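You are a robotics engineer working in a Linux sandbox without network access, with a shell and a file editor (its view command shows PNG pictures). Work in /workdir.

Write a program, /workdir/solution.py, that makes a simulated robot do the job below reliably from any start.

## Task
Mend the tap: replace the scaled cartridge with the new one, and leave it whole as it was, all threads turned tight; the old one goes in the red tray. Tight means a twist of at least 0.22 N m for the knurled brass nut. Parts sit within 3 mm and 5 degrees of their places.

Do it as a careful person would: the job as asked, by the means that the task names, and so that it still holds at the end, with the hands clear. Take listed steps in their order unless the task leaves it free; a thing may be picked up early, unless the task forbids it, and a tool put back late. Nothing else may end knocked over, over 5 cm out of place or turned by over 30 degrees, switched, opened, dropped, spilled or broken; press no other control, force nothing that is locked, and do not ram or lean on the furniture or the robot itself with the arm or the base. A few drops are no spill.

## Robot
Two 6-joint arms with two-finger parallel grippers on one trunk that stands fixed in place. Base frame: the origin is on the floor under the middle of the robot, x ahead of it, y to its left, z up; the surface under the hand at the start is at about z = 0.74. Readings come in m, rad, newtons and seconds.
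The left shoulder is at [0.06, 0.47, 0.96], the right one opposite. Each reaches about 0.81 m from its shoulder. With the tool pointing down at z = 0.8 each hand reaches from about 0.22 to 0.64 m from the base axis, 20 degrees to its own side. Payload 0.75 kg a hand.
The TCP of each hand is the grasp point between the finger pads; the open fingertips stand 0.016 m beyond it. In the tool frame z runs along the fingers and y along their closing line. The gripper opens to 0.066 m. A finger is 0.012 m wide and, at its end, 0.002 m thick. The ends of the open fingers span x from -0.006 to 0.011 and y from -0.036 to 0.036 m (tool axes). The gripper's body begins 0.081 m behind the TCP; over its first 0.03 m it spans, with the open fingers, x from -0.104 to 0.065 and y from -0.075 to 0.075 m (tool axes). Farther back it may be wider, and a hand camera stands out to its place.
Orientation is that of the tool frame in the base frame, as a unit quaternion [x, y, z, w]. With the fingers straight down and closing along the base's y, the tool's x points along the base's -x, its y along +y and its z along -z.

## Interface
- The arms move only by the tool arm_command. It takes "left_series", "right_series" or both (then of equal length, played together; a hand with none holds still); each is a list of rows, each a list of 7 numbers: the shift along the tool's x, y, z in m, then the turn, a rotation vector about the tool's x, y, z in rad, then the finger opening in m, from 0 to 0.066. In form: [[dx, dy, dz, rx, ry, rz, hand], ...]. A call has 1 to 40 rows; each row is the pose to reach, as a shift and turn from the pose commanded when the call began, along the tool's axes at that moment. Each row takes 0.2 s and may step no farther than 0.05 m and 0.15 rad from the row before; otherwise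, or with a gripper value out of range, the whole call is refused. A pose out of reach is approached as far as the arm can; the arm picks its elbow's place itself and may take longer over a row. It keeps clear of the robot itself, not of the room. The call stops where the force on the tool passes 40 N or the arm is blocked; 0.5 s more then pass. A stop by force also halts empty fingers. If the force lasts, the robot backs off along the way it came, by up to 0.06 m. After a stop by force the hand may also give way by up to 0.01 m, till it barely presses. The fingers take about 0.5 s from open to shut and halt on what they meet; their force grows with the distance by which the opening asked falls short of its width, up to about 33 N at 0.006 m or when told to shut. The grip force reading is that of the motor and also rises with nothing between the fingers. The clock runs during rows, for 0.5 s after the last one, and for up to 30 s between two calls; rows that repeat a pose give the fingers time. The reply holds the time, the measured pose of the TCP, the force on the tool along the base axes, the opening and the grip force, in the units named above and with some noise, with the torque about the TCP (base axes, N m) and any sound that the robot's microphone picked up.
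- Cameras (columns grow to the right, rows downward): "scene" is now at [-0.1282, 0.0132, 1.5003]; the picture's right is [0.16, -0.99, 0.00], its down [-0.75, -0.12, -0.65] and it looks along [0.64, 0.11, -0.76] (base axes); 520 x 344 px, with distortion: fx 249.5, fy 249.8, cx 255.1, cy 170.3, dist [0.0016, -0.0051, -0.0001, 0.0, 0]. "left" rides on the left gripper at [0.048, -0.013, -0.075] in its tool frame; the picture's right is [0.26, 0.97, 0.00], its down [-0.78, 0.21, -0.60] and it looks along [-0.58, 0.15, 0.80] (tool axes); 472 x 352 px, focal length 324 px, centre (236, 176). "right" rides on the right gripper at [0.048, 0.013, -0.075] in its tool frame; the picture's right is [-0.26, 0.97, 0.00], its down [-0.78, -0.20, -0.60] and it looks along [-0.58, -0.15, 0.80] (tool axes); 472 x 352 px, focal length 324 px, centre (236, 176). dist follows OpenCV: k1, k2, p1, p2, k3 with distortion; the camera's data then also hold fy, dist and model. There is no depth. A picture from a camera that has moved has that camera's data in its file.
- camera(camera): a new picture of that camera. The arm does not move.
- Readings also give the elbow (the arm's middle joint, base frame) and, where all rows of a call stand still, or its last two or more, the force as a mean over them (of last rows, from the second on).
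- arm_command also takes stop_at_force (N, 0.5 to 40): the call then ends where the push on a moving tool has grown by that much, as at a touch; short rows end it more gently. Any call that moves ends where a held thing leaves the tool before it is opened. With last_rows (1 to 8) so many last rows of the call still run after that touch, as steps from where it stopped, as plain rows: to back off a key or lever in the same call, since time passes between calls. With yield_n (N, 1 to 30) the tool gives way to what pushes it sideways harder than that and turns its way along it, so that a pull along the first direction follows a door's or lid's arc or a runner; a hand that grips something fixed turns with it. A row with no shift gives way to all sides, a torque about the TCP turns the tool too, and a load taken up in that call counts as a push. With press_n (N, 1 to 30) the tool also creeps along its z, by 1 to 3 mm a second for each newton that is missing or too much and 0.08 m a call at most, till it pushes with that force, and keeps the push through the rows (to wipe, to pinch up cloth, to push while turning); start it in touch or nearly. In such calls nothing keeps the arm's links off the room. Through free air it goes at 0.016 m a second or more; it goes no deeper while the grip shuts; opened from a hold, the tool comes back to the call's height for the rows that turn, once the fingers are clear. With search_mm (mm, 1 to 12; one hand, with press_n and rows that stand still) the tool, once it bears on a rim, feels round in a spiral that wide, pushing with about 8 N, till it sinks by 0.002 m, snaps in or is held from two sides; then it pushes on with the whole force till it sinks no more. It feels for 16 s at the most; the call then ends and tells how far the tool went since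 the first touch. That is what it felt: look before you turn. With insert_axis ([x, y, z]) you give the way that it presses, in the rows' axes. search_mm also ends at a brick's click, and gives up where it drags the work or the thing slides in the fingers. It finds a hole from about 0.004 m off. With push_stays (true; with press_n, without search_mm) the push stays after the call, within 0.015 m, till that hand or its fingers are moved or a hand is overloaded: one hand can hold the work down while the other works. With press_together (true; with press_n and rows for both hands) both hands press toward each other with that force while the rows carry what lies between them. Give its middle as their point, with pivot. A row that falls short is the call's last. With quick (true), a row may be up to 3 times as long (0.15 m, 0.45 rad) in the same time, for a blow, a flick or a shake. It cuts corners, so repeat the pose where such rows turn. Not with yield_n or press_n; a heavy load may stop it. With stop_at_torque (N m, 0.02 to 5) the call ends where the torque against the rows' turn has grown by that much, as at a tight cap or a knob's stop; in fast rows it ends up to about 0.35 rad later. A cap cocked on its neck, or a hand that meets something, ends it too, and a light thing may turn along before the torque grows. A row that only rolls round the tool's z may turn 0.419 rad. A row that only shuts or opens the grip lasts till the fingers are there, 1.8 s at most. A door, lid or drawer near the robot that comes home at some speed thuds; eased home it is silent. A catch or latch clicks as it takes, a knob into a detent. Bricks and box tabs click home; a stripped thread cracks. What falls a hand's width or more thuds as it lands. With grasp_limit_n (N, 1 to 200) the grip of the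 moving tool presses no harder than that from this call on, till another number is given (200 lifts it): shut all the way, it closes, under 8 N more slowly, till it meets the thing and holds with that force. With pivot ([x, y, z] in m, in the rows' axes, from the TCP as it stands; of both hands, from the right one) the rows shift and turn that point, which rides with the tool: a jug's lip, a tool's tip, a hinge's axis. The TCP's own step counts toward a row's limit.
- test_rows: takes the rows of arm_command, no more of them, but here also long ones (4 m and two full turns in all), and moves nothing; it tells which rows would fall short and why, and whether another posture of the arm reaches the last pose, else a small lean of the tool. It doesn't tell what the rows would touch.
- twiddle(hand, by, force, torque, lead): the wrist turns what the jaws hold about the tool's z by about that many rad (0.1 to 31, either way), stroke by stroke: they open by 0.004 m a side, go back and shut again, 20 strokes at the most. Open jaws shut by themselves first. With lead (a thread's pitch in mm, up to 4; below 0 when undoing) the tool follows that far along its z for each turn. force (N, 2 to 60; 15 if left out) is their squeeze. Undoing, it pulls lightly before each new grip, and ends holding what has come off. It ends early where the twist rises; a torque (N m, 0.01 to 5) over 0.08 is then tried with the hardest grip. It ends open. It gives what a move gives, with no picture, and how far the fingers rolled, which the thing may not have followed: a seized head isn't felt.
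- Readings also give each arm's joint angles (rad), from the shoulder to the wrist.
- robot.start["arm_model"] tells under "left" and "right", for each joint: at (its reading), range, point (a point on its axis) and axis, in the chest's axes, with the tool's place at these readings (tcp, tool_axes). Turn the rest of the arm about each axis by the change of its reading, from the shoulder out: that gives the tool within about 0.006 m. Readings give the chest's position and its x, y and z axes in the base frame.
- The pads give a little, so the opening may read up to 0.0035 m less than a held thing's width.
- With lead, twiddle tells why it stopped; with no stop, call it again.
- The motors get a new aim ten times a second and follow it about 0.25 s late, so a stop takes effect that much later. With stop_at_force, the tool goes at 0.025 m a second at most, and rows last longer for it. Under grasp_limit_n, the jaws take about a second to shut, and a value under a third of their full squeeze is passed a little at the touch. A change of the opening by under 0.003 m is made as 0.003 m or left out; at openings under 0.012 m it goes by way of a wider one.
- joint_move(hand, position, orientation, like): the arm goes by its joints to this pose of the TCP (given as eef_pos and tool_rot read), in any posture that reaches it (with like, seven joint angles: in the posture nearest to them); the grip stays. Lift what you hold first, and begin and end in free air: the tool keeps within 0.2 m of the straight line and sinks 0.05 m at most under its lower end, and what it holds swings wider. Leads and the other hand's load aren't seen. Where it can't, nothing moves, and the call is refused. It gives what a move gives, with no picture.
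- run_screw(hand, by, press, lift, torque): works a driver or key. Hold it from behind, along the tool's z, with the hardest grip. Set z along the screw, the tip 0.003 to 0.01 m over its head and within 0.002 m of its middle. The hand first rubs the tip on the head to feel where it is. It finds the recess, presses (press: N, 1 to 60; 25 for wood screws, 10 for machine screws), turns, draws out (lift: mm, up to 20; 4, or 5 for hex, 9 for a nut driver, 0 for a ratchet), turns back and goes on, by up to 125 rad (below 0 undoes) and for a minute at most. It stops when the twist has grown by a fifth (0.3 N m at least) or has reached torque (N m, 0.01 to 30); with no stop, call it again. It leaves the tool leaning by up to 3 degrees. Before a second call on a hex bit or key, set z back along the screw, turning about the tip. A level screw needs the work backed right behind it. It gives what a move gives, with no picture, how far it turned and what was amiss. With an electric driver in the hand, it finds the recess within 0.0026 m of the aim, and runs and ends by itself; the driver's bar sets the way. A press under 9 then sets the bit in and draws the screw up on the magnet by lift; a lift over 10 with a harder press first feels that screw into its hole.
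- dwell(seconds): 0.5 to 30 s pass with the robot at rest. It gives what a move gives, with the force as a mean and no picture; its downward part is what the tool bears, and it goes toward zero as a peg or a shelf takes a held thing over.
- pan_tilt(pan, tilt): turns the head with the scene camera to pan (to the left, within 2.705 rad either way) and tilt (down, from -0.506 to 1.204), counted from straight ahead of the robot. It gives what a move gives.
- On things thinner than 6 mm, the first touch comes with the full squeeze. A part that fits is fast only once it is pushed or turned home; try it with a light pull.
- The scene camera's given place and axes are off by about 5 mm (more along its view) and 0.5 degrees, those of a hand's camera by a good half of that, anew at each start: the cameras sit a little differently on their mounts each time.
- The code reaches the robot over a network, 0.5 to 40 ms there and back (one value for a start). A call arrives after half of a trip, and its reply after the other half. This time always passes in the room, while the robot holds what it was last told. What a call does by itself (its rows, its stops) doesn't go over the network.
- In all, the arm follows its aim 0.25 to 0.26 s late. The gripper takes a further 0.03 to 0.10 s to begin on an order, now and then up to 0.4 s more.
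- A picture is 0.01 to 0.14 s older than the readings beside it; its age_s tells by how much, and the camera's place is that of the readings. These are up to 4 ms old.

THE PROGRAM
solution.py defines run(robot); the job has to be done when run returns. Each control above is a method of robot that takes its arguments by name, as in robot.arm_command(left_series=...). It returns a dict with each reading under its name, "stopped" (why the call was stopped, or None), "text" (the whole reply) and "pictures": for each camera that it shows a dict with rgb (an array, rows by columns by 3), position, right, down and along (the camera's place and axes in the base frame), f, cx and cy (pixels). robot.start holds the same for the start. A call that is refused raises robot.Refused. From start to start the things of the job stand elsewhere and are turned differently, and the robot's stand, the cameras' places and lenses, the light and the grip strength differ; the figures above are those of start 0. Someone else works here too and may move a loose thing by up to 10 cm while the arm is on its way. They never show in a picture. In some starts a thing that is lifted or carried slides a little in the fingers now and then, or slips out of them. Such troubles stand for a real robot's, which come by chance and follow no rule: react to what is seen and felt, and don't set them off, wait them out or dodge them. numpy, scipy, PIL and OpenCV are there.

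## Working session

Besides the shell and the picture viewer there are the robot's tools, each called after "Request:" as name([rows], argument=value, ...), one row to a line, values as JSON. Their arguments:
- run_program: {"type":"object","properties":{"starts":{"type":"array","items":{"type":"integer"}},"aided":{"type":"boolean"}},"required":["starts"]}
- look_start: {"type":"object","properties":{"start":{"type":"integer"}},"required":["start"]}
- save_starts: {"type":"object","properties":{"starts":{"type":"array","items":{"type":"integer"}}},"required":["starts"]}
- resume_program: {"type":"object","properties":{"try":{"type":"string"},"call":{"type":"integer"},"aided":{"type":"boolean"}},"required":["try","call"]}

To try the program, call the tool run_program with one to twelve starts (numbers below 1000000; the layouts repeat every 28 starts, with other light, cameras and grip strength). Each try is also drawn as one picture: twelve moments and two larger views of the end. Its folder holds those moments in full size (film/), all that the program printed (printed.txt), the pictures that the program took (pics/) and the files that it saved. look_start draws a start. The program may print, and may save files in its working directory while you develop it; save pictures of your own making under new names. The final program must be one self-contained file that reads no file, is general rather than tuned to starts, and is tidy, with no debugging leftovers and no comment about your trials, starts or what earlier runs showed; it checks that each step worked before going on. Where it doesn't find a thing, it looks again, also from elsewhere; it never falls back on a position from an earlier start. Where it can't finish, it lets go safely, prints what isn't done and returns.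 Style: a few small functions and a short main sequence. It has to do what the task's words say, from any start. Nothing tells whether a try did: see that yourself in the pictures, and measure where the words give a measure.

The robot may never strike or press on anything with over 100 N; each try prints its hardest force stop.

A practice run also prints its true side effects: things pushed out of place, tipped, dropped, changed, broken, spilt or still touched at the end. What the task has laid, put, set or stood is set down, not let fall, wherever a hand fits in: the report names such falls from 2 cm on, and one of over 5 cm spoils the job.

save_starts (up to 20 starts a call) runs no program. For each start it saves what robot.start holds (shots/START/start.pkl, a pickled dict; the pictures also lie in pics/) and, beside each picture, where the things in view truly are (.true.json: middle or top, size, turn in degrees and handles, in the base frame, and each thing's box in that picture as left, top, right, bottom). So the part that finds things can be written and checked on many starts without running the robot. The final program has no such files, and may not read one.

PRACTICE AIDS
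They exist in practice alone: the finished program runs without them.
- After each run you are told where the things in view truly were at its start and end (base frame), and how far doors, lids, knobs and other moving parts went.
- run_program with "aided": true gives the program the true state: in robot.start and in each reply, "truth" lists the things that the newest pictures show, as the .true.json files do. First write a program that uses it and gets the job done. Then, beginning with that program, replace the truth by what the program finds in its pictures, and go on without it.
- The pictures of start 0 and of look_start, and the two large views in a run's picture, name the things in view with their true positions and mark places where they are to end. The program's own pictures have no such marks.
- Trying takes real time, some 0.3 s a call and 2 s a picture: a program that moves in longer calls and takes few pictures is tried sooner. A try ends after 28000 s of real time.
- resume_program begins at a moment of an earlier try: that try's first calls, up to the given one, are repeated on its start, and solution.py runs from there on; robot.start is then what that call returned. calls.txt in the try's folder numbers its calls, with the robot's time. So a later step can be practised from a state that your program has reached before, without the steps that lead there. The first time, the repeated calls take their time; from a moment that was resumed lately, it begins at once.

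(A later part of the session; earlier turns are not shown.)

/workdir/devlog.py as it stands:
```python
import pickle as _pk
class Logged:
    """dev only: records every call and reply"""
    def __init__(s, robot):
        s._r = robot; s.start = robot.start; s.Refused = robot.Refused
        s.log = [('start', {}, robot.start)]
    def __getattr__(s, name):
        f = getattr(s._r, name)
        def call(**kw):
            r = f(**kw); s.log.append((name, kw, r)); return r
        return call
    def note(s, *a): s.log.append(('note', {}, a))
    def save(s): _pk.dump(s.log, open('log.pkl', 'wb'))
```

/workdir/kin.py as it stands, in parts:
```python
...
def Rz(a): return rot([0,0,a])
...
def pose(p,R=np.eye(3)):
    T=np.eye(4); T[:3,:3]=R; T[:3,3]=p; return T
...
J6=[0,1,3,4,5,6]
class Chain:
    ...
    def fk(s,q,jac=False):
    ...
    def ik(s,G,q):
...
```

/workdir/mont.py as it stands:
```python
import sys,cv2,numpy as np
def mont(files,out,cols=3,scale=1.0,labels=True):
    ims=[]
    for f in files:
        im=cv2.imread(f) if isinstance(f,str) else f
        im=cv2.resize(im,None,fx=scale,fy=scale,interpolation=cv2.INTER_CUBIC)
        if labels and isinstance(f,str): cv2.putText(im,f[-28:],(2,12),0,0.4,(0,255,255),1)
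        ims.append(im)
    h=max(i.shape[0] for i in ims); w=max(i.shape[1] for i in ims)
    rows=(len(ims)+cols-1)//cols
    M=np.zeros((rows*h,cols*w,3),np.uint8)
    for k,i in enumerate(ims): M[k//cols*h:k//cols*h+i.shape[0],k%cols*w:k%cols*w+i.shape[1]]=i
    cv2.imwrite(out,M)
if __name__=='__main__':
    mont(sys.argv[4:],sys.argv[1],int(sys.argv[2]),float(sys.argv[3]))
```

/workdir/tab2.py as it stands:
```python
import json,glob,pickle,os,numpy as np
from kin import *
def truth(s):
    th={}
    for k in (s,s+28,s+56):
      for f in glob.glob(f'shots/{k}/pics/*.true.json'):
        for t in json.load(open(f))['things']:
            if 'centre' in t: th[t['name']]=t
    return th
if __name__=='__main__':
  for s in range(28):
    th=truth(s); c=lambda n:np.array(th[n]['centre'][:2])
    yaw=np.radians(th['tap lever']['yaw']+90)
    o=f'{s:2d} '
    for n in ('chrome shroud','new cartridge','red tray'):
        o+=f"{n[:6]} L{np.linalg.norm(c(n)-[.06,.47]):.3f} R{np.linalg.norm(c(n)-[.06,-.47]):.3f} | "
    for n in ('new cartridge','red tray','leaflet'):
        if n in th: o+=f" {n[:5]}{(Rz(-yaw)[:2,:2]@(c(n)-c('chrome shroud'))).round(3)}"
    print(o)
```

Request:
run_program(starts=[0,29,5])

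```text
start 0: the program ran to its end; ended at 169 s after 102 calls; force stops 0; side effects: none; picture: runs/008_start0/film.png
truly, at the start (base frame, m): new cartridge middle [0.29, -0.004, 0.774], turned 75.0 degrees; chrome shroud middle [0.412, 0.03, 0.831], turned -90.0 degrees; tap lever middle [0.378, 0.03, 0.866], turned -90.0 degrees; red tray top [0.349, 0.229, 0.744], turned -123.0 degrees; red tray middle [0.349, 0.229, 0.752], turned -123.0 degrees; leaflet middle [0.634, 0.014, 0.873], turned -97.0 degrees
truly, at the end (base frame, m): new cartridge middle [0.29, -0.004, 0.774], turned 75.0 degrees; chrome shroud middle [0.412, 0.03, 0.831], turned -90.0 degrees; tap lever middle [0.378, 0.03, 0.866], turned -90.0 degrees; red tray top [0.349, 0.229, 0.744], turned -123.0 degrees; valve head middle [0.337, 0.51, 0.767], turned -90.0 degrees; valve head middle [0.417, 0.47, 0.767], turned -90.0 degrees; red tray middle [0.349, 0.229, 0.752], turned -123.0 degrees; valve head middle [0.417, 0.55, 0.767], turned -90.0 degrees; thermometer middle [0.507, 0.48, 0.76], turned -90.0 degrees; air vent middle [0.507, 0.55, 0.783], turned -90.0 degrees; drilled block middle [0.507, 0.515, 0.751], turned -90.0 degrees
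t: 1.3
left_eef_pos: [0.3015, 0.3774, 1.0441]
left_tool_rot: [0.001, 1.0, 0.006, -0.012]
left_contact_force: [9.2, -3.3, 3.7]
left_ft_torque: [0.05, 0.3, 0.04]
left_grip_width: 0.0661
left_finger_force: 0.0
left_joint angles: [0.367, -0.312, 0.0, 1.95, -0.002, 1.531, 0.363]
left_elbow: [0.0271, 0.4833, 1.2638]
right_eef_pos: [0.2787, -0.0828, 1.0739]
right_tool_rot: [0.0, 1.0, -0.006, -0.003]
right_contact_force: [3.9, 6.5, 4.8]
right_ft_torque: [-0.12, 0.15, 0.06]
right_grip_width: 0.0661
right_finger_force: 0.1
right_joint angles: [1.058, 0.319, 0.0, 1.091, 0.0, 1.744, 1.056]
right_elbow: [0.134, -0.339, 1.226]
chest position: [0.0, -0.0001, 0.9602]
chest axes: [[1.0, 0.0, 0.0], [0.0, 1.0, 0.0], [0.0, 0.0, 1.0]]
head pan, tilt: [0.166, 0.86]
 t 1.3 p [0.3015 0.3774 1.0441] rv [ 0.7  1.4 -0.1] F [ 9.2 -3.3  3.7] M [0.05 0.3  0.04] w 0.0661 ff 0.0 stop None
 t 3.0 p [ 0.3022 -0.378   1.0444] rv [-0.3  1.3 -0.2] F [9.2 3.7 5.1] M [-0.01  0.22 -0.07] w 0.0661 ff 0.1 stop None

start 29: the program ran to its end; ended at 172 s after 102 calls; force stops 0; side effects: none; picture: runs/008_start29/film.png
truly, at the start (base frame, m): new cartridge middle [0.313, -0.123, 0.774], turned -94.0 degrees; chrome shroud middle [0.412, -0.02, 0.831], turned -90.0 degrees; tap lever middle [0.378, -0.02, 0.866], turned -90.0 degrees; red tray top [0.324, 0.133, 0.744], turned -67.0 degrees; red tray middle [0.324, 0.133, 0.752], turned -67.0 degrees; leaflet middle [0.653, -0.033, 0.873], turned -96.0 degrees; valve head middle [0.417, 0.42, 0.767], turned -90.0 degrees; valve head middle [0.337, 0.46, 0.767], turned -90.0 degrees; thermometer middle [0.507, 0.43, 0.76], turned -90.0 degrees
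truly, at the end (base frame, m): new cartridge middle [0.313, -0.123, 0.774], turned -94.0 degrees; chrome shroud middle [0.412, -0.02, 0.831], turned -90.0 degrees; tap lever middle [0.378, -0.02, 0.866], turned -90.0 degrees; red tray top [0.324, 0.133, 0.744], turned -67.0 degrees; valve head middle [0.337, 0.46, 0.767], turned -90.0 degrees; valve head middle [0.417, 0.42, 0.767], turned -90.0 degrees; valve head middle [0.417, 0.5, 0.767], turned -90.0 degrees; thermometer middle [0.507, 0.43, 0.76], turned -90.0 degrees; air vent middle [0.507, 0.5, 0.783], turned -90.0 degrees; drilled block middle [0.507, 0.465, 0.751], turned -90.0 degrees; red tray middle [0.324, 0.133, 0.752], turned -67.0 degrees
t: 1.5
left_eef_pos: [0.3022, 0.3775, 1.0443]
left_tool_rot: [-0.001, 1.0, 0.005, -0.011]
left_contact_force: [8.5, -4.8, 4.8]
left_ft_torque: [0.11, 0.27, 0.01]
left_grip_width: 0.066
left_finger_force: 0.0
left_joint angles: [0.365, -0.311, 0.0, 1.948, -0.002, 1.531, 0.365]
left_elbow: [0.027, 0.483, 1.2639]
right_eef_pos: [0.3653, -0.204, 1.0465]
right_tool_rot: [0.0, 1.0, -0.004, -0.005]
right_contact_force: [-1.3, -0.3, -2.6]
right_ft_torque: [0.1, -0.19, -0.03]
right_grip_width: 0.066
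right_finger_force: 0.1
right_joint angles: [0.716, 0.164, 0.0, 1.407, 0.002, 1.585, 0.716]
right_elbow: [0.1409, -0.399, 1.2459]
chest position: [-0.0001, 0.0001, 0.9599]
chest axes: [[1.0, 0.0001, 0.0], [-0.0001, 1.0, 0.0], [0.0, 0.0, 1.0]]
head pan, tilt: [-0.281, 0.908]
 t 1.5 p [0.3022 0.3775 1.0443] rv [0.6 1.3 0.1] F [ 8.5 -4.8  4.8] M [0.11 0.27 0.01] w 0.066 ff 0.0 stop None
 t 2.8 p [ 0.3019 -0.3788  1.044 ] rv [-0.5  1.3  0.1] F [7.7 3.8 3.4] M [-0.12  0.22 -0.02] w 0.066 ff 0.0 stop None

start 5: the program ran to its end; ended at 169 s after 102 calls; force stops 0; side effects: none; picture: runs/008_start5/film.png
truly, at the start (base frame, m): new cartridge middle [0.389, -0.038, 0.774], turned -38.0 degrees; chrome shroud middle [0.412, 0.13, 0.831], turned -90.0 degrees; tap lever middle [0.378, 0.13, 0.866], turned -90.0 degrees; red tray top [0.331, 0.256, 0.744], turned -120.0 degrees; valve head middle [0.417, 0.57, 0.767], turned -90.0 degrees; thermometer middle [0.507, 0.58, 0.76], turned -90.0 degrees; valve head middle [0.337, 0.61, 0.767], turned -90.0 degrees; red tray middle [0.331, 0.256, 0.752], turned -120.0 degrees; air vent middle [0.507, 0.65, 0.783], turned -90.0 degrees; valve head middle [0.417, 0.65, 0.767], turned -90.0 degrees; drilled block middle [0.507, 0.615, 0.751], turned -90.0 degrees; leaflet middle [0.651, 0.215, 0.873], turned -94.0 degrees
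truly, at the end (base frame, m): new cartridge middle [0.389, -0.038, 0.774], turned -38.0 degrees; chrome shroud middle [0.412, 0.13, 0.831], turned -90.0 degrees; tap lever middle [0.378, 0.13, 0.866], turned -90.0 degrees; red tray top [0.331, 0.256, 0.744], turned -120.0 degrees; red tray middle [0.331, 0.256, 0.752], turned -120.0 degrees; valve head middle [0.417, 0.57, 0.767], turned -90.0 degrees; valve head middle [0.337, 0.61, 0.767], turned -90.0 degrees; thermometer middle [0.507, 0.58, 0.76], turned -90.0 degrees; valve head middle [0.417, 0.65, 0.767], turned -90.0 degrees; air vent middle [0.507, 0.65, 0.783], turned -90.0 degrees; drilled block middle [0.507, 0.615, 0.751], turned -90.0 degrees; leaflet middle [0.651, 0.215, 0.873], turned -94.0 degrees
t: 1.2
left_eef_pos: [0.303, 0.38, 1.0448]
left_tool_rot: [0.0, 1.0, 0.004, -0.013]
left_contact_force: [8.0, -2.7, 4.5]
left_ft_torque: [0.1, 0.23, -0.05]
left_grip_width: 0.0659
left_finger_force: 0.1
left_joint angles: [0.354, -0.309, 0.0, 1.944, 0.0, 1.534, 0.354]
left_elbow: [0.0281, 0.482, 1.2639]
right_eef_pos: [0.2889, -0.0346, 1.0464]
right_tool_rot: [0.0, 1.0, -0.009, -0.003]
right_contact_force: [-1.0, -2.5, -1.6]
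right_ft_torque: [0.14, 0.03, 0.02]
right_grip_width: 0.0659
right_finger_force: 0.1
right_joint angles: [1.089, 0.518, 0.0, 0.869, -0.003, 1.772, 1.087]
right_elbow: [0.1528, -0.293, 1.1909]
chest position: [0.0001, 0.0, 0.9601]
chest axes: [[1.0, 0.0, 0.0], [0.0, 1.0, 0.0], [0.0, 0.0, 1.0]]
head pan, tilt: [0.098, 1.077]
 t 1.2 p [0.303  0.38   1.0448] rv [0.5 1.5 0. ] F [ 8.  -2.7  4.5] M [ 0.1   0.23 -0.05] w 0.0659 ff 0.1 stop None
 t 3.1 p [ 0.3015 -0.379   1.0448] rv [-0.3  1.1 -0.1] F [7.2 4.  6.3] M [-0.19  0.26 -0.03] w 0.0659 ff 0.0 stop None
```

```bash
cd /workdir; cat > dev5.py <<'E'
from dev1 import *
import importlib.util
print(importlib.util.find_spec('matplotlib'))
for run in ('008_start0','008_start29','008_start5'):
  L=pickle.load(open(f'runs/{run}/log.pkl','rb')); st=L[0][2]
  for side in ('left','right'):
    c=Chain(st,side); D=[]
    for n,kw,r in L[1:]:
        if n!='note': last=r
        elif r[0]==side:
            q=c.ik(r[2],np.array(last[side+'_joint angles'])[J6]); qc=c.ik(r[1],q)
            reach=np.hypot(*(c.fk(q)[:2,3]-c.point[1][:2]))
            D.append(np.r_[qc-q,r[3],reach,q])
    D=np.array(D); print(run,side)
    for i in range(6):
        o=f'  j{i}'
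        for sg in (1,-1):
            m=D[:,6+i]*sg>0.005
            X=np.c_[np.ones(m.sum()),D[m,12]-0.55]; k=np.linalg.lstsq(X,D[m,i],rcond=None)[0]
            o+=f'   dir{sg:+d} n={m.sum():2d} at .55: {k[0]*1000:6.1f} slope/0.1m {k[1]*100:5.1f} sd {np.std(X@k-D[m,i])*1000:4.1f}'
        if side=='left' or i==1: print(o)
E
python3 dev5.py
```

```text
None
008_start0 left
  j0   dir+1 n=21 at .55:    2.3 slope/0.1m   0.1 sd  1.2   dir-1 n=21 at .55:   -2.8 slope/0.1m   0.4 sd  1.2
  j1   dir+1 n=20 at .55:   -4.7 slope/0.1m  -3.1 sd  2.1   dir-1 n=19 at .55:  -50.4 slope/0.1m  -8.8 sd  2.6
  j2   dir+1 n=21 at .55:   -5.8 slope/0.1m  -3.3 sd  5.2   dir-1 n=21 at .55:  -13.0 slope/0.1m   0.8 sd  4.0
  j3   dir+1 n=21 at .55:    3.2 slope/0.1m   0.5 sd  2.1   dir-1 n=21 at .55:   -2.6 slope/0.1m  -0.7 sd  2.2
  j4   dir+1 n=21 at .55:    4.7 slope/0.1m   0.0 sd  2.6   dir-1 n=21 at .55:   -4.0 slope/0.1m   0.7 sd  4.4
  j5   dir+1 n=21 at .55:    2.8 slope/0.1m   0.2 sd  2.7   dir-1 n=21 at .55:   -2.6 slope/0.1m   1.1 sd  2.3
008_start0 right
  j1   dir+1 n=21 at .55:   -4.7 slope/0.1m  -1.1 sd  2.7   dir-1 n=21 at .55:  -49.8 slope/0.1m  -7.5 sd  2.5
008_start29 left
  j0   dir+1 n=21 at .55:    2.2 slope/0.1m   0.4 sd  1.9   dir-1 n=21 at .55:   -2.6 slope/0.1m   0.7 sd  1.7
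  j1   dir+1 n=18 at .55:   -3.2 slope/0.1m  -2.3 sd  3.6   dir-1 n=17 at .55:  -48.4 slope/0.1m  -7.9 sd  5.3
  j2   dir+1 n=21 at .55:   -3.9 slope/0.1m  -3.6 sd  7.1   dir-1 n=21 at .55:  -17.6 slope/0.1m  -0.5 sd  9.4
  j3   dir+1 n=21 at .55:    1.9 slope/0.1m  -0.6 sd  2.3   dir-1 n=21 at .55:   -2.7 slope/0.1m  -1.2 sd  2.4
  j4   dir+1 n=21 at .55:    5.9 slope/0.1m   1.8 sd  5.2   dir-1 n=21 at .55:   -0.7 slope/0.1m   1.5 sd  5.2
  j5   dir+1 n=21 at .55:    3.0 slope/0.1m   1.5 sd  3.5   dir-1 n=21 at .55:   -5.2 slope/0.1m  -0.4 sd  4.3
008_start29 right
  j1   dir+1 n=21 at .55:   -5.7 slope/0.1m  -2.0 sd  2.7   dir-1 n=20 at .55:  -50.4 slope/0.1m  -8.8 sd  2.4
008_start5 left
  j0   dir+1 n=21 at .55:    3.1 slope/0.1m   0.2 sd  2.0   dir-1 n=21 at .55:   -2.6 slope/0.1m   0.6 sd  1.7
  j1   dir+1 n=19 at .55:   -5.3 slope/0.1m  -2.9 sd  2.5   dir-1 n=20 at .55:  -48.9 slope/0.1m  -8.3 sd  5.8
  j2   dir+1 n=21 at .55:    0.0 slope/0.1m  -0.4 sd  6.4   dir-1 n=21 at .55:  -15.0 slope/0.1m  -0.8 sd  7.7
  j3   dir+1 n=21 at .55:    1.9 slope/0.1m   0.0 sd  2.3   dir-1 n=21 at .55:   -2.6 slope/0.1m  -0.3 sd  2.0
  j4   dir+1 n=21 at .55:    3.0 slope/0.1m   0.1 sd  6.1   dir-1 n=21 at .55:   -3.2 slope/0.1m   0.3 sd  4.5
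  j5   dir+1 n=21 at .55:    4.7 slope/0.1m   0.7 sd  2.6   dir-1 n=21 at .55:   -3.3 slope/0.1m   0.4 sd  2.3
008_start5 right
  j1   dir+1 n=21 at .55:  -10.2 slope/0.1m  -7.1 sd  3.2   dir-1 n=21 at .55:  -49.1 slope/0.1m  -8.9 sd  3.6
```

```bash
cd /workdir; cat > dev6.py <<'E'
from dev1 import *
from tab2 import truth
from mont import mont
def project(pic,P):
    Q=(P-pic['position'])@np.c_[pic['right'],pic['down'],pic['along']]
    x=Q[...,:2]/np.maximum(Q[...,2:],1e-3); k=pic.get('dist',np.zeros(5)); r2=(x*x).sum(-1,keepdims=True)
    return x*(1+k[0]*r2+k[1]*r2**2)*[pic['f'],pic.get('fy',pic['f'])]+[pic['cx'],pic['cy']]
if __name__=='__main__':
  ims=[]
  for s in list(range(32))+[56,57]:
    d=pickle.load(open(f'shots/{s}/start.pkl','rb')); pic=d['pictures']['scene']; th=truth(s%28)
    tap=pose([*th['chrome shroud']['centre'][:2],0.74],Rz(np.radians(th['tap lever']['yaw']+90)))
    X,Y=np.meshgrid(np.arange(0.2,-0.3,-0.0025),np.arange(0.5,-0.35,-0.0025),indexing='ij')
    P=np.stack([X,Y,0*X],-1)@tap[:3,:3].T+tap[:3,3]
    uv=(project(pic,P)-0.5).astype(np.float32); im=cv2.remap(pic['rgb'],uv[...,0],uv[...,1],cv2.INTER_LINEAR)
    ims.append(im[...,::-1].copy())
    def col(p):
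        u=(project(pic,np.array(p))).astype(int); return pic['rgb'][u[1],u[0]].astype(float)
    c=np.array(th['new cartridge']['centre']); t=np.array(th['red tray']['centre'])
    f=lambda c:f"{c.astype(int)} {np.log((c[0]+4)/(c[2]+4)):.2f} {np.log((c[0]+4)/(c[1]+4)):.2f}"
    if s%3==0: print(s,'mat',f(col((tap@[-0.03,0.33,0,1])[:3])),'wood',f(col((tap@[-0.02,-0.055,0.01,1])[:3])),'tray',f(col(t)),'cart',f(col(c+[-0.017,0,-0.01])),pic['dist'][:2])
  mont([ims[i] for i in (0,2,3,4,5,6,8,9,10,12,13,18,19,20,22,25,27,30,31,33)],'v/a.png',5)
E
python3 dev6.py
```

```text
0 mat [111 125 134] -0.18 -0.11 wood [173 141  91] 0.62 0.20 tray [188  69  55] 1.18 0.97 cart [ 30  58 106] -1.17 -0.60 [ 0.0016 -0.0051]
3 mat [ 82  95 112] -0.30 -0.14 wood [143 116  84] 0.51 0.20 tray [158  57  51] 1.08 0.98 cart [47 50 85] -0.56 -0.06 [ 0.0016 -0.0051]
6 mat [111 116 119] -0.07 -0.04 wood [204 156 100] 0.69 0.26 tray [199  72  59] 1.17 0.98 cart [58 67 92] -0.44 -0.14 [ 0.0016 -0.0051]
9 mat [103 111 126] -0.19 -0.07 wood [178 143 102] 0.54 0.21 tray [157  54  46] 1.17 1.02 cart [ 37  64 123] -1.13 -0.51 [ 0.0016 -0.0051]
12 mat [103 116 126] -0.19 -0.11 wood [157 126  86] 0.58 0.21 tray [178  61  50] 1.22 1.03 cart [60 66 87] -0.35 -0.09 [ 0.0016 -0.0051]
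15 mat [104 105 109] -0.05 -0.01 wood [181 138  89] 0.69 0.26 tray [183  61  47] 1.30 1.06 cart [34 47 72] -0.69 -0.29 [ 0.0016 -0.0051]
18 mat [107 122 133] -0.21 -0.13 wood [181 148  95] 0.63 0.20 tray [177  64  52] 1.17 0.98 cart [58 51 85] -0.36 0.12 [ 0.0016 -0.0051]
21 mat [ 75  83 101] -0.28 -0.10 wood [136 111  80] 0.51 0.20 tray [134  46  44] 1.06 1.02 cart [ 35  56 108] -1.05 -0.43 [ 0.0016 -0.0051]
24 mat [ 97 108 119] -0.20 -0.10 wood [149 120  78] 0.62 0.21 tray [175  61  49] 1.22 1.01 cart [26 51 93] -1.17 -0.61 [ 0.0016 -0.0051]
27 mat [107 121 130] -0.19 -0.12 wood [184 154  98] 0.61 0.17 tray [195  75  61] 1.12 0.92 cart [ 77  76 104] -0.29 0.01 [ 0.0016 -0.0051]
30 mat [129 136 149] -0.14 -0.05 wood [182 135  83] 0.76 0.29 tray [227  76  61] 1.27 1.06 cart [46 55 92] -0.65 -0.17 [ 0.0016 -0.0051]
57 mat [105 122 139] -0.27 -0.14 wood [156 131  90] 0.53 0.17 tray [178  62  53] 1.16 1.01 cart [32 54 93] -0.99 -0.48 [ 0.0016 -0.0051]
```

View /workdir/v/a.png

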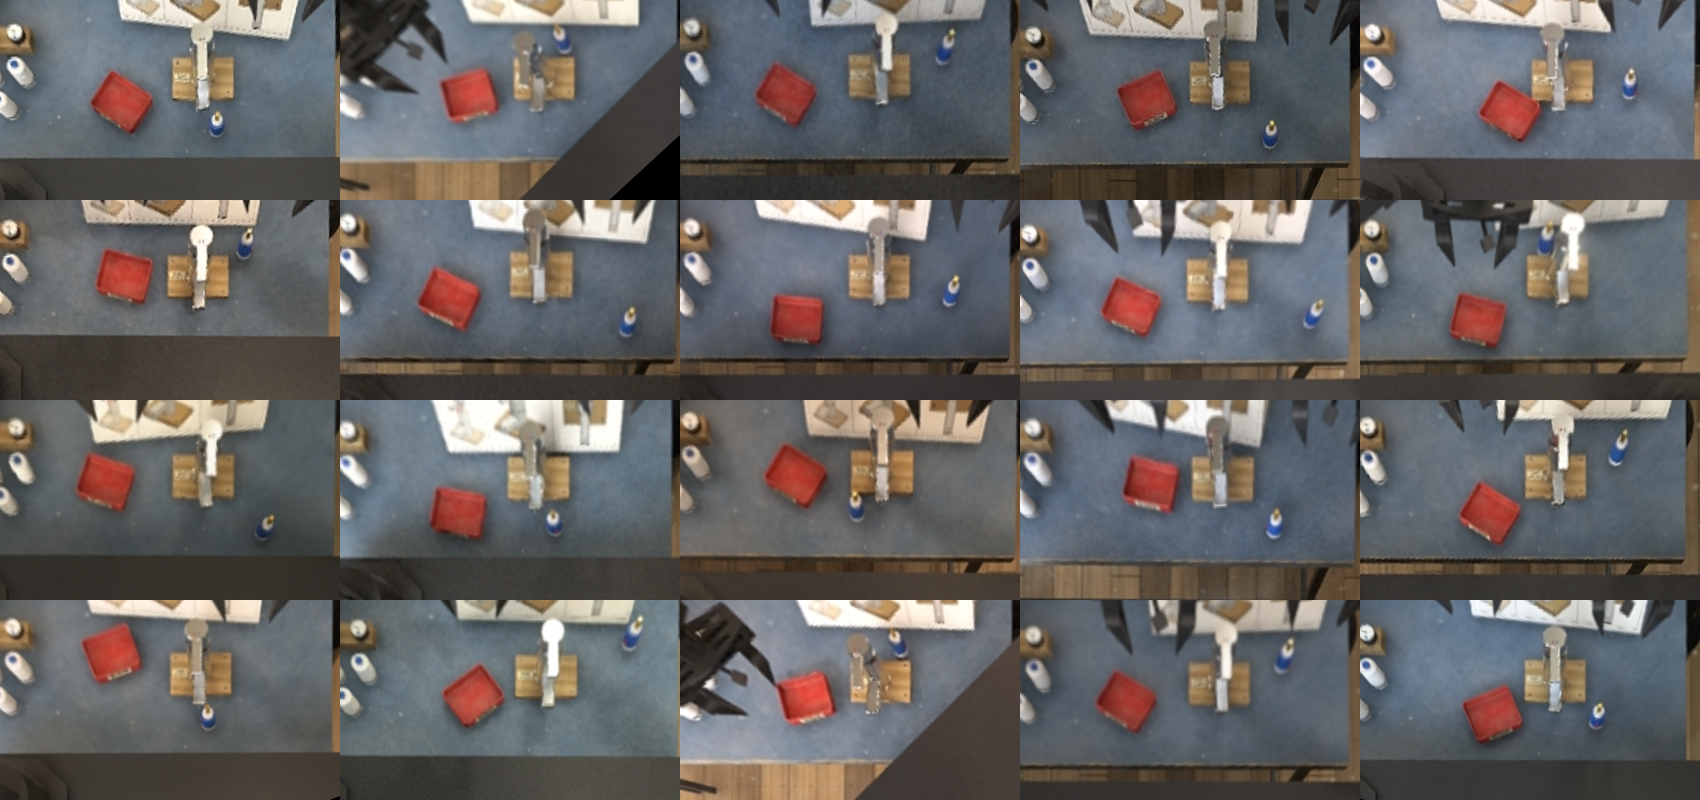

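```bash
mkdir -p /workdir/src; cd /workdir; cat > src/a_geom.py <<'E'
import cv2
import numpy as np
from scipy.ndimage import map_coordinates
from scipy.optimize import least_squares
from scipy.spatial.transform import Rotation

# ---------------------------------------------------------------- geometry

DOWN = np.diag([-1.0, 1.0, -1.0])
UP = np.array([0.0, 0.0, 1.0])


class Failed(Exception):
    """A step did not work and cannot be put right."""


def rot(v):
    return cv2.Rodrigues(np.asarray(v, float))[0]


def rotvec(R):
    return Rotation.from_matrix(R).as_rotvec()


def turn(angle):
    return rot(angle * UP)


def pose(p=(0, 0, 0), R=np.eye(3)):
    T = np.eye(4)
    T[:3, :3], T[:3, 3] = R, p
    return T


def inv(T):
    return pose(-T[:3, :3].T @ T[:3, 3], T[:3, :3].T)


def apply(T, points):
    return np.asarray(points) @ T[:3, :3].T + T[:3, 3]


def shifted(T, d):
    return pose(T[:3, 3] + d, T[:3, :3])


def wrap(angle):
    return (angle + np.pi) % (2 * np.pi) - np.pi


def bearing(v):
    return np.arctan2(v[1], v[0])


def norm(v):
    return np.linalg.norm(v, axis=-1)


def hand_rot(yaw, lean=0.0):
    """Fingers down, closing line level; the camera looks towards yaw and the tips lean that way."""
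    return turn(yaw) @ rot([0, -lean, 0]) @ DOWN


def hand_yaw(T):
    return bearing(T[:3, 1]) - np.pi / 2


E
cat > src/b_arm.py <<'E'
# ---------------------------------------------------------------- arms

JOINTS = [0, 1, 3, 4, 5, 6]
OPEN = 0.066
WRIST = 0.1997       # wrist centre to TCP
REACH = 0.6025       # shoulder to wrist centre, with the elbow still a little bent


class Arm:
    """One arm. Poses are true TCP poses in the tap's frame, once calibrate() has fitted the model."""

    def __init__(self, robot, side):
        self.robot, self.side = robot, side
        model, chest = robot.start['arm_model'][side], np.array(robot.start['chest position'])
        self.at, self.limits = np.array(model['at'])[JOINTS], np.array(model['range'])[JOINTS]
        self.axes = np.array(model['axis'])[JOINTS]
        self.axes /= norm(self.axes)[:, None]
        self.points = np.array(model['point'])[JOINTS] + chest
        self.tcp = pose(model['tcp'] + chest, Rotation.from_matrix(np.transpose(model['tool_axes'])).as_matrix())
        self.given_mount = inv(self.tcp) @ camera_pose(robot.start['pictures'][side])
        self.mount, self.offsets, self.base = self.given_mount, np.zeros(6), np.eye(4)
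        self.grip, self.way = OPEN, np.ones(6)
        self.read(robot.start)
        self.command = self.reading

    def forward(self, q):
        """TCP pose in the base frame, and its Jacobian."""
        T, axes, points = np.eye(4), [], []
        for axis, point, angle in zip(self.axes, self.points, q - self.at):
            axes.append(T[:3, :3] @ axis)
            points.append(apply(T, point))
            R = rot(axis * angle)
            T = T @ pose(point - R @ point, R)
        T = T @ self.tcp
        return T, np.vstack([np.cross(axes, T[:3, 3] - points).T, np.transpose(axes)])

    def inverse(self, goal, q):
        for _ in range(40):
            T, J = self.forward(q)
            error = np.r_[goal[:3, 3] - T[:3, 3], rotvec(goal[:3, :3] @ T[:3, :3].T)]
            if np.abs(error).max() < 2e-6:
                break
            step = np.linalg.solve(J.T @ J + 1e-6 * np.eye(6), J.T @ error)
            q = q + step * min(1, 0.3 / np.abs(step).max())
            q[2] = max(q[2], 0.25)
        return q

    def true_pose(self, q):
        return self.base @ self.forward(q + self.offsets)[0]

    def joints_for(self, goal, near):
        return self.inverse(inv(self.base) @ goal, near + self.offsets) - self.offsets

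    @property
    def pose(self):
        return self.true_pose(self.q)

    @property
    def shoulder(self):
        return apply(self.base, self.points[1])

    def roll_of(self, T):
        """How far the hand is turned from the plane of the arm."""
        return wrap(hand_yaw(T) - bearing(T[:3, 3] - self.shoulder))

    def reaches(self, T):
        wrist = T[:3, 3] - WRIST * T[:3, 2] - self.shoulder
        return norm(wrist) < REACH and norm(wrist[:2]) > 0.15 and abs(self.roll_of(T)) < 2.9

    def read(self, reply):
        self.reply = reply
        value = lambda name: np.array(reply[f'{self.side}_{name}'])
        self.reading = pose(value('eef_pos'), Rotation.from_quat(value('tool_rot')).as_matrix())
        self.q = self.inverse(self.reading, value('joint angles')[JOINTS])
        self.width = float(value('grip_width'))
        self.force = self.base[:3, :3] @ value('contact_force')
        self.torque = self.base[:3, :3] @ value('ft_torque')

    def lag(self, q):
        """By how much the command must lead each joint, against its friction and the arm's weight."""
        out = norm((self.forward(q)[0][:3, 3] - self.points[1])[:2]) - 0.55
        ahead = [0.0025, -0.005 - 0.025 * out, -0.004, 0.0025, 0.0045, 0.0033]
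        back = [-0.0025, -0.050 - 0.084 * out, -0.014, -0.0025, -0.0035, -0.0033]
        return np.where(self.way > 0, ahead, back)

    def send(self, commands, grips=None, **options):
        """Play commanded poses (base frame, as the motors count). False if the robot stopped the call."""
        rows = []
        for k, T in enumerate(commands):
            step = inv(self.command) @ T
            rows.append([*step[:3, 3].tolist(), *rotvec(step[:3, :3]).tolist(), grips[k] if grips else self.grip])
        self.read(self.robot.arm_command(**{self.side + '_series': rows}, **options))
        self.command = self.reading if self.reply['stopped'] else commands[-1]
        return not self.reply['stopped']

    def follow(self, path, rest=1, **options):
        """Go through true poses, one per row, with the joints' friction made up for."""
        q, last, commands = self.q, self.command, []
        for goal in path:
            step = self.joints_for(goal, q) - q
            q = q + step
            self.way = np.where(np.abs(step) > 0.0007, np.sign(step), self.way)
            commands += between(last, self.forward(q + self.lag(q))[0], 0.045, 0.14)
            last = commands[-1]
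        commands += [last] * rest
        return all(self.send(commands[k:k + 40], **options) for k in range(0, len(commands), 40))

    def line(self, start, goal, step):
        """Poses on the straight way, with the wrist rolling within its range."""
        spin = wrap(bearing(goal[:3, 3] - self.shoulder) - bearing(start[:3, 3] - self.shoulder))
        spin += self.roll_of(goal) - self.roll_of(start)
        tilt = rotvec(goal[:3, :3] @ (turn(spin) @ start[:3, :3]).T)
        way = goal[:3, 3] - start[:3, 3]
        n = int(max(norm(way) / step, np.hypot(spin, norm(tilt)) / 0.125)) + 1
        return [pose(start[:3, 3] + way * t, rot(tilt * t) @ turn(spin * t) @ start[:3, :3])
                for t in np.arange(1, n + 1) / n]

    def go(self, *goals, step=0.025, **options):
        path = [self.pose]
        for goal in goals:
            path += self.line(path[-1], goal, step)
        return self.follow(path[1:], **options)

    def settle(self, goal, within=0.0005):
        """Trim the command till the hand stands at the goal; the stiff shoulder is left alone if it can be."""
        for _ in range(6):
            here = self.pose
            if norm(goal[:3, 3] - here[:3, 3]) < within and norm(rotvec(goal[:3, :3] @ here[:3, :3].T)) < 0.012:
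                return True
            step = self.joints_for(goal, self.q) - self.q
            if abs(step[1]) < 0.008:
                J = self.forward(self.q)[1] * np.array([1, 1, 1, 0.03, 0.03, 0.03])[:, None]
                step = np.insert(np.linalg.lstsq(np.delete(J, 1, 1), J @ step, rcond=None)[0], 1, 0)
            before = self.lag(self.q)
            self.way = np.where(np.abs(step) > 0.0005, np.sign(step), self.way)
            q = self.inverse(self.command, self.q) + step + 0.8 * (self.lag(self.q) - before)
            commands = between(self.command, self.forward(q)[0], 0.045, 0.14)
            if not self.send(commands + commands[-1:]):
                break
        return False

    def set_grip(self, width, **options):
        self.grip = width
        self.send([self.command] * 3, **options)

    def jump(self, goal):
        """A free move by the joints; it also tells us exactly what the command is."""
        q = self.joints_for(goal, self.q)
        T = self.forward(q)[0]
        self.read(self.robot.joint_move(hand=self.side, position=T[:3, 3].tolist(), like=np.insert(q, 2, 0).tolist(),
                                        orientation=Rotation.from_matrix(T[:3, :3]).as_quat().tolist()))
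        self.command = T

    def look(self):
        picture = self.robot.camera(camera=self.side)['pictures'][self.side]
        view = View(picture)
        view.q = self.inverse(view.pose @ inv(self.given_mount), self.q)
        view.pose = self.true_pose(view.q) @ self.mount
        return view


def between(start, goal, step, angle):
    way, spin = goal[:3, 3] - start[:3, 3], rotvec(goal[:3, :3] @ start[:3, :3].T)
    n = int(max(norm(way) / step, norm(spin) / angle)) + 1
    return [pose(start[:3, 3] + way * t, rot(spin * t) @ start[:3, :3]) for t in np.arange(1, n + 1) / n]


E
cat > src/c_view.py <<'E'
# ---------------------------------------------------------------- pictures

def camera_pose(picture):
    axes = np.c_[picture['right'], picture['down'], picture['along']]
    return pose(picture['position'], Rotation.from_matrix(axes).as_matrix())


class View:
    """A picture with its camera's pose."""

    def __init__(self, picture):
        self.rgb = np.asarray(picture['rgb'], np.float32)
        self.pose = camera_pose(picture)
        self.focal = np.array([picture['f'], picture.get('fy', picture['f'])])
        self.centre = np.array([picture['cx'], picture['cy']]) - 0.5
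        self.dist = picture.get('dist', (0, 0))

    def project(self, points, camera=None):
        p = apply(inv(self.pose if camera is None else camera), points)
        xy = np.clip(p[..., :2] / np.maximum(p[..., 2:], 1e-3), -2, 2)
        r2 = (xy * xy).sum(-1, keepdims=True)
        return xy * (1 + self.dist[0] * r2 + self.dist[1] * r2 ** 2) * self.focal + self.centre

    def on_level(self, pixel, z):
        """Where a pixel's ray meets the level z."""
        ray = self.pose[:3, :3] @ np.r_[(pixel - self.centre) / self.focal, 1]
        return self.pose[:3, 3] + ray * (z - self.pose[2, 3]) / ray[2]

    def colours(self, pixels):
        """Colours at an array of pixels; black outside the picture."""
        flat = [pixels[..., 1], pixels[..., 0]]
        return np.stack([map_coordinates(self.rgb[..., k], flat, order=1) for k in range(3)], -1)


def level_grid(centre, half, cell, z):
    steps = np.arange(-round(half / cell), round(half / cell) + 1) * cell
    x, y = np.meshgrid(centre[0] + steps, centre[1] + steps, indexing='ij')
    return np.stack([x, y, np.full_like(x, z)], -1)


def hues(rgb):
    """Logarithms of red over blue and red over green, and the brightness."""
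    log = np.log(rgb + 4)
    return log[..., 0] - log[..., 2], log[..., 0] - log[..., 1], rgb.mean(-1)


def is_mat(rgb):
    warm, red, bright = hues(rgb)
    return (warm < 0.02) & (warm > -0.7) & (red > -0.4) & (red < 0.06) & (bright > 25)


def is_wood(rgb):
    warm, red, bright = hues(rgb)
    return (warm > 0.35) & (red > 0.08) & (red < 0.55) & (bright > 40)


def is_red(rgb):
    warm, red, bright = hues(rgb)
    return (red > 0.6) & (warm > 0.6) & (bright > 20)


def is_blue(rgb):
    warm, red, bright = hues(rgb)
    return (warm < -0.7) & (warm - red < -0.33) & (bright > 15)


def normals(view, points, outward, along):
    """Pixels of contour points and the contour's outward normals in the picture."""
    pixels = view.project(points)
    tangent = view.project(points + 1e-4 * along) - pixels
    normal = np.c_[tangent[:, 1], -tangent[:, 0]] / (norm(tangent)[:, None] + 1e-12)
    side = ((view.project(points + 1e-4 * outward) - pixels) * normal).sum(1)
    return pixels, normal * np.where(side < 0, -1, 1)[:, None]


def profiles(view, pixels, normal, span):
    """Colours across a contour, every half pixel from inside to outside."""
    steps = np.arange(-2 * span, 2 * span + 1) / 2
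    return steps, view.colours(pixels[:, None] + normal[:, None] * steps[:, None])


def peak_offsets(steps, strength):
    """Place of each row's highest peak, finer than the steps."""
    best = strength.argmax(1)
    near = np.abs(np.arange(len(steps)) - best[:, None]) <= 4
    weight = np.clip(strength - 0.4 * strength.max(1, keepdims=True), 0, None) * near + 1e-9 * near
    return weight @ steps / weight.sum(1)


E
cat > src/d_calib.py <<'E'
# ---------------------------------------------------------------- finding the tap, calibrating on it

TABLE = 0.74
BOARD = np.array([0.05, 0.075, 0.009])                                  # half depth, half width, height
DOTS = np.array([[-0.0114, 0.004, 0.1358], [-0.0114, -0.004, 0.1358]])   # red and blue, on the lever


def find_board(view):
    """Rough pose of the tap in the base frame: a wooden rectangle of its size with mat all round."""
    cell = 0.004
    grid = level_grid((0.42, 0), 0.5, cell, TABLE + 0.005)
    rgb = view.colours(view.project(grid))
    wood, mat = is_wood(rgb).astype(np.float32), is_mat(rgb).astype(np.float32)
    best = (0, None)
    for yaw in np.radians(np.arange(-80, 81, 2.5)):
        x, y, _ = np.moveaxis(np.abs(level_grid((0, 0), 0.12, cell, 0) @ turn(yaw)), -1, 0)
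        wings = (x < BOARD[0]) & (y < BOARD[1]) & (y > 0.025)
        around = (x < BOARD[0] + 0.015) & (y < BOARD[1] + 0.015) & (y > 0.025) & ~wings
        score = (cv2.filter2D(wood, -1, (wings / wings.sum()).astype(np.float32))
                 * cv2.filter2D(mat - 0.5 * wood, -1, (around / around.sum()).astype(np.float32)))
        if score.max() > best[0]:
            best = (score.max(), pose([*grid.reshape(-1, 3)[score.argmax(), :2], TABLE], turn(yaw)))
    return best[1] if best[0] > 0.3 else None


def board_outline(camera):
    """Points on the board's silhouette, with their outward and along directions."""
    rows = []
    for outward in np.array([[1, 0, 0], [0, 1, 0], [-1, 0, 0], [0, -1, 0.0]]):
        along = np.cross(UP, outward)
        middle = outward * BOARD
        if (camera[:3, 3] - middle) @ outward < 0:
            middle[2] = BOARD[2]
        rows += [(middle + t * along * BOARD, outward, along) for t in np.linspace(-0.9, 0.9, 24)]
    return np.moveaxis(np.array(rows), 1, 0)


def board_edges(view, span):
    """Model points, and the pixels and normals where wood truly meets mat near them."""
    points, outward, along = board_outline(view.pose)
    pixels, normal = normals(view, points, outward, along)
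    steps, rgb = profiles(view, pixels, normal, span + 3)
    warmth = rgb[..., 0] - rgb[..., 2]
    border = is_wood(rgb[:, :-12]) & is_mat(rgb[:, 12:])
    strength = (warmth[:, 4:-8] - warmth[:, 8:-4]) * border
    seen = strength.max(1) > 15
    found = pixels + normal * peak_offsets(steps[6:-6], strength)[:, None]
    return points[seen], found[seen], normal[seen]


def lever_dots(view):
    """Model points and pixels of the lever's dots, each twice, with a normal for either direction."""
    found = []
    for point, sign in zip(DOTS, (1, -1)):
        pixel = view.project(point)
        size = view.focal[0] * 0.002 / norm(point - view.pose[:3, 3])
        patch = pixel + level_grid((0, 0), 2.2 * size, 0.5, 0)[..., :2]
        rgb = view.colours(patch)
        tint = sign * (rgb[..., 0] - rgb[..., 2])
        tint -= np.median(tint)
        weight = np.clip(tint - 0.5 * tint.max(), 0, None)
        if tint.max() > 30 and rgb.min() > 0:
            middle = (patch * weight[..., None]).sum((0, 1)) / weight.sum()
            found += [(point, middle, normal) for normal in 3 * np.eye(2)]
    return [np.array([f[k] for f in found]).reshape(-1, n) for k, n in enumerate((3, 2, 2))]


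def fit_model(arm, views, spans):
    """Fit joint offsets, camera mount and tap pose so that all views agree with the tap's known shape."""
    base = arm.base

    def take(x):
        arm.offsets = x[:6]
        arm.mount = arm.given_mount @ pose(x[6:9], rot(x[9:12]))
        arm.base = pose(x[12:15], turn(x[15])) @ base
        for view in views:
            view.pose = arm.true_pose(view.q) @ arm.mount

    def misfit(x):
        take(x)
        return np.concatenate([((view.project(points) - pixels) * normal).sum(1)
                               for view, (points, pixels, normal) in zip(views, marks)] + [0.5 * x / spread])

    spread = np.repeat([0.02, 0.01, 0.04, 0.003, 0.005, 0.02, 0.1], [1, 2, 3, 3, 3, 3, 1])
    mount = inv(arm.given_mount) @ arm.mount
    x = np.r_[arm.offsets, mount[:3, 3], rotvec(mount[:3, :3]), np.zeros(4)]
    take(x)
    for span in spans:
        marks = [board_edges(view, span) for view in views]
        if span <= 3:
            marks = [[np.r_[a, b] for a, b in zip(mark, lever_dots(view))] for mark, view in zip(marks, views)]
        x = least_squares(misfit, x, x_scale=spread, loss='soft_l1', f_scale=max(0.4, span / 10), max_nfev=15).x
        errors = np.abs(misfit(x)[:-16])
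    return (errors < 1).sum() / len(views), np.median(errors) if len(errors) else np.inf


def view_pose(arm, target, yaw, distance, tip=0.0):
    """A hand pose that has the target between its fingers in the picture, leant back till it is in reach."""
    R = hand_rot(yaw, tip)
    ray = -arm.mount[:3, 3] / norm(arm.mount[:3, 3])
    across = np.cross(target - arm.shoulder, UP)
    for lean in np.arange(0, 1.0, 0.04):
        leant = rot(lean * across / norm(across)) @ R
        T = pose(target - leant @ (arm.mount[:3, 3] + distance * ray), leant)
        if arm.reaches(shifted(T, 0.01 * UP)):
            return T
    return None


def calibrate(arm):
    """Look at the tap from several sides and fit the arm's model to the pictures."""
    radial, views = bearing(-arm.shoulder), []
    for attempt in range(3):
        for side, distance, tip in ((0, 0.33, -0.15), (-0.7, 0.3, 0), (-1.4, 0.3, -0.2), (-1.0, 0.24, -0.4),
                                    (-0.2, 0.24, -0.35), (0.7, 0.25, -0.3), (1.4, 0.3, -0.2), (0.8, 0.31, 0.05)):
            T = view_pose(arm, 0.04 * UP, radial + side + 0.2 * attempt, distance, tip)
            if T is not None and T[2, 3] > 0.19:
                arm.go(T, rest=2)
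                views.append(arm.look())
                if len(views) in (1, 3):
                    fit_model(arm, views, (30, 15, 8))
        edges, error = fit_model(arm, views, (20, 10, 5, 3, 2))
        print('calib', arm.side, len(views), edges, error, np.degrees(arm.offsets).round(2), (inv(arm.given_mount) @ arm.mount)[:3, 3].round(4), inv(arm.base)[:3, 3].round(4))
        if edges > 25 and error < 0.4:
            return
    raise Failed(f'the {arm.side} hand camera cannot be matched to the tap')


def park_pose(arm):
    return arm.base @ pose([0.26, 0.9 * arm.points[1][1], 1.07], DOWN)


def survey(robot, pan=0.0, tilt=0.95):
    robot.pan_tilt(pan=pan, tilt=tilt)
    robot.dwell(seconds=0.5)
    return View(robot.camera(camera='scene')['pictures']['scene'])


E
cat > exp1.py <<'E'
def run(robot):
    robot = Logged(robot)
    try: main(robot)
    finally: robot.save()
def st(a,tag='',goal=None):
    T=a.pose
    o=f"{tag} t{a.reply['t']} p{(T[:3,3]*1000).round(1)} tilt{np.degrees(T[:2,2]).round(1)} yaw{np.degrees(wrap(hand_yaw(T))):.1f} F{a.force.round(1)} M{a.torque.round(2)} w{a.width*1000:.1f} ff{a.reply[a.side+'_finger_force']}"
    if goal is not None: o+=f" err{((T[:3,3]-goal[:3,3])*1000).round(1)} {np.degrees(rotvec(T[:3,:3]@goal[:3,:3].T)).round(1)}"
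    if a.reply['stopped']: o+=' STOP '+a.reply['stopped']
    extra=[l for l in a.reply['text'].split('\n') if not l.startswith(('t:','left_','right_','chest','head pan','left joints','right joints','stops so far'))]
    print(o,*extra)
def main(robot):
    arms=[Arm(robot,s) for s in ('left','right')]
    for a in arms: a.jump(park_pose(a))
    scene=survey(robot); tap=find_board(scene); print(tap[:3,3],np.degrees(bearing(tap[:3,0])))
    for a in arms: a.base=inv(tap)
    for a in arms:
        calibrate(a)
        if norm(a.shoulder[:2])<0.6:
            for z,x,y in ((0.2,0,0),(0.17,0,0),(0.19,0,0),(0.19,-0.1,0),(0.19,0,0),(0.165,0,0)):
                G=pose([x,y,z],hand_rot(0,0.0))
                for lean in np.arange(0,0.6,0.02):
                    G=pose([x,y,z],hand_rot(0,lean))
                    if a.reaches(G): break
                a.go(G); st(a,'go',G); n=len(robot.log); ok=a.settle(G); st(a,f'settle {ok} {len(robot.log)-n}',G)
            a.go(shifted(G,[-0.05,0,0.03]))
        a.go(park_pose(a))
E
cat src/[a-d]_*.py devlog.py exp1.py > solution.py
```

```text
(no output)
```

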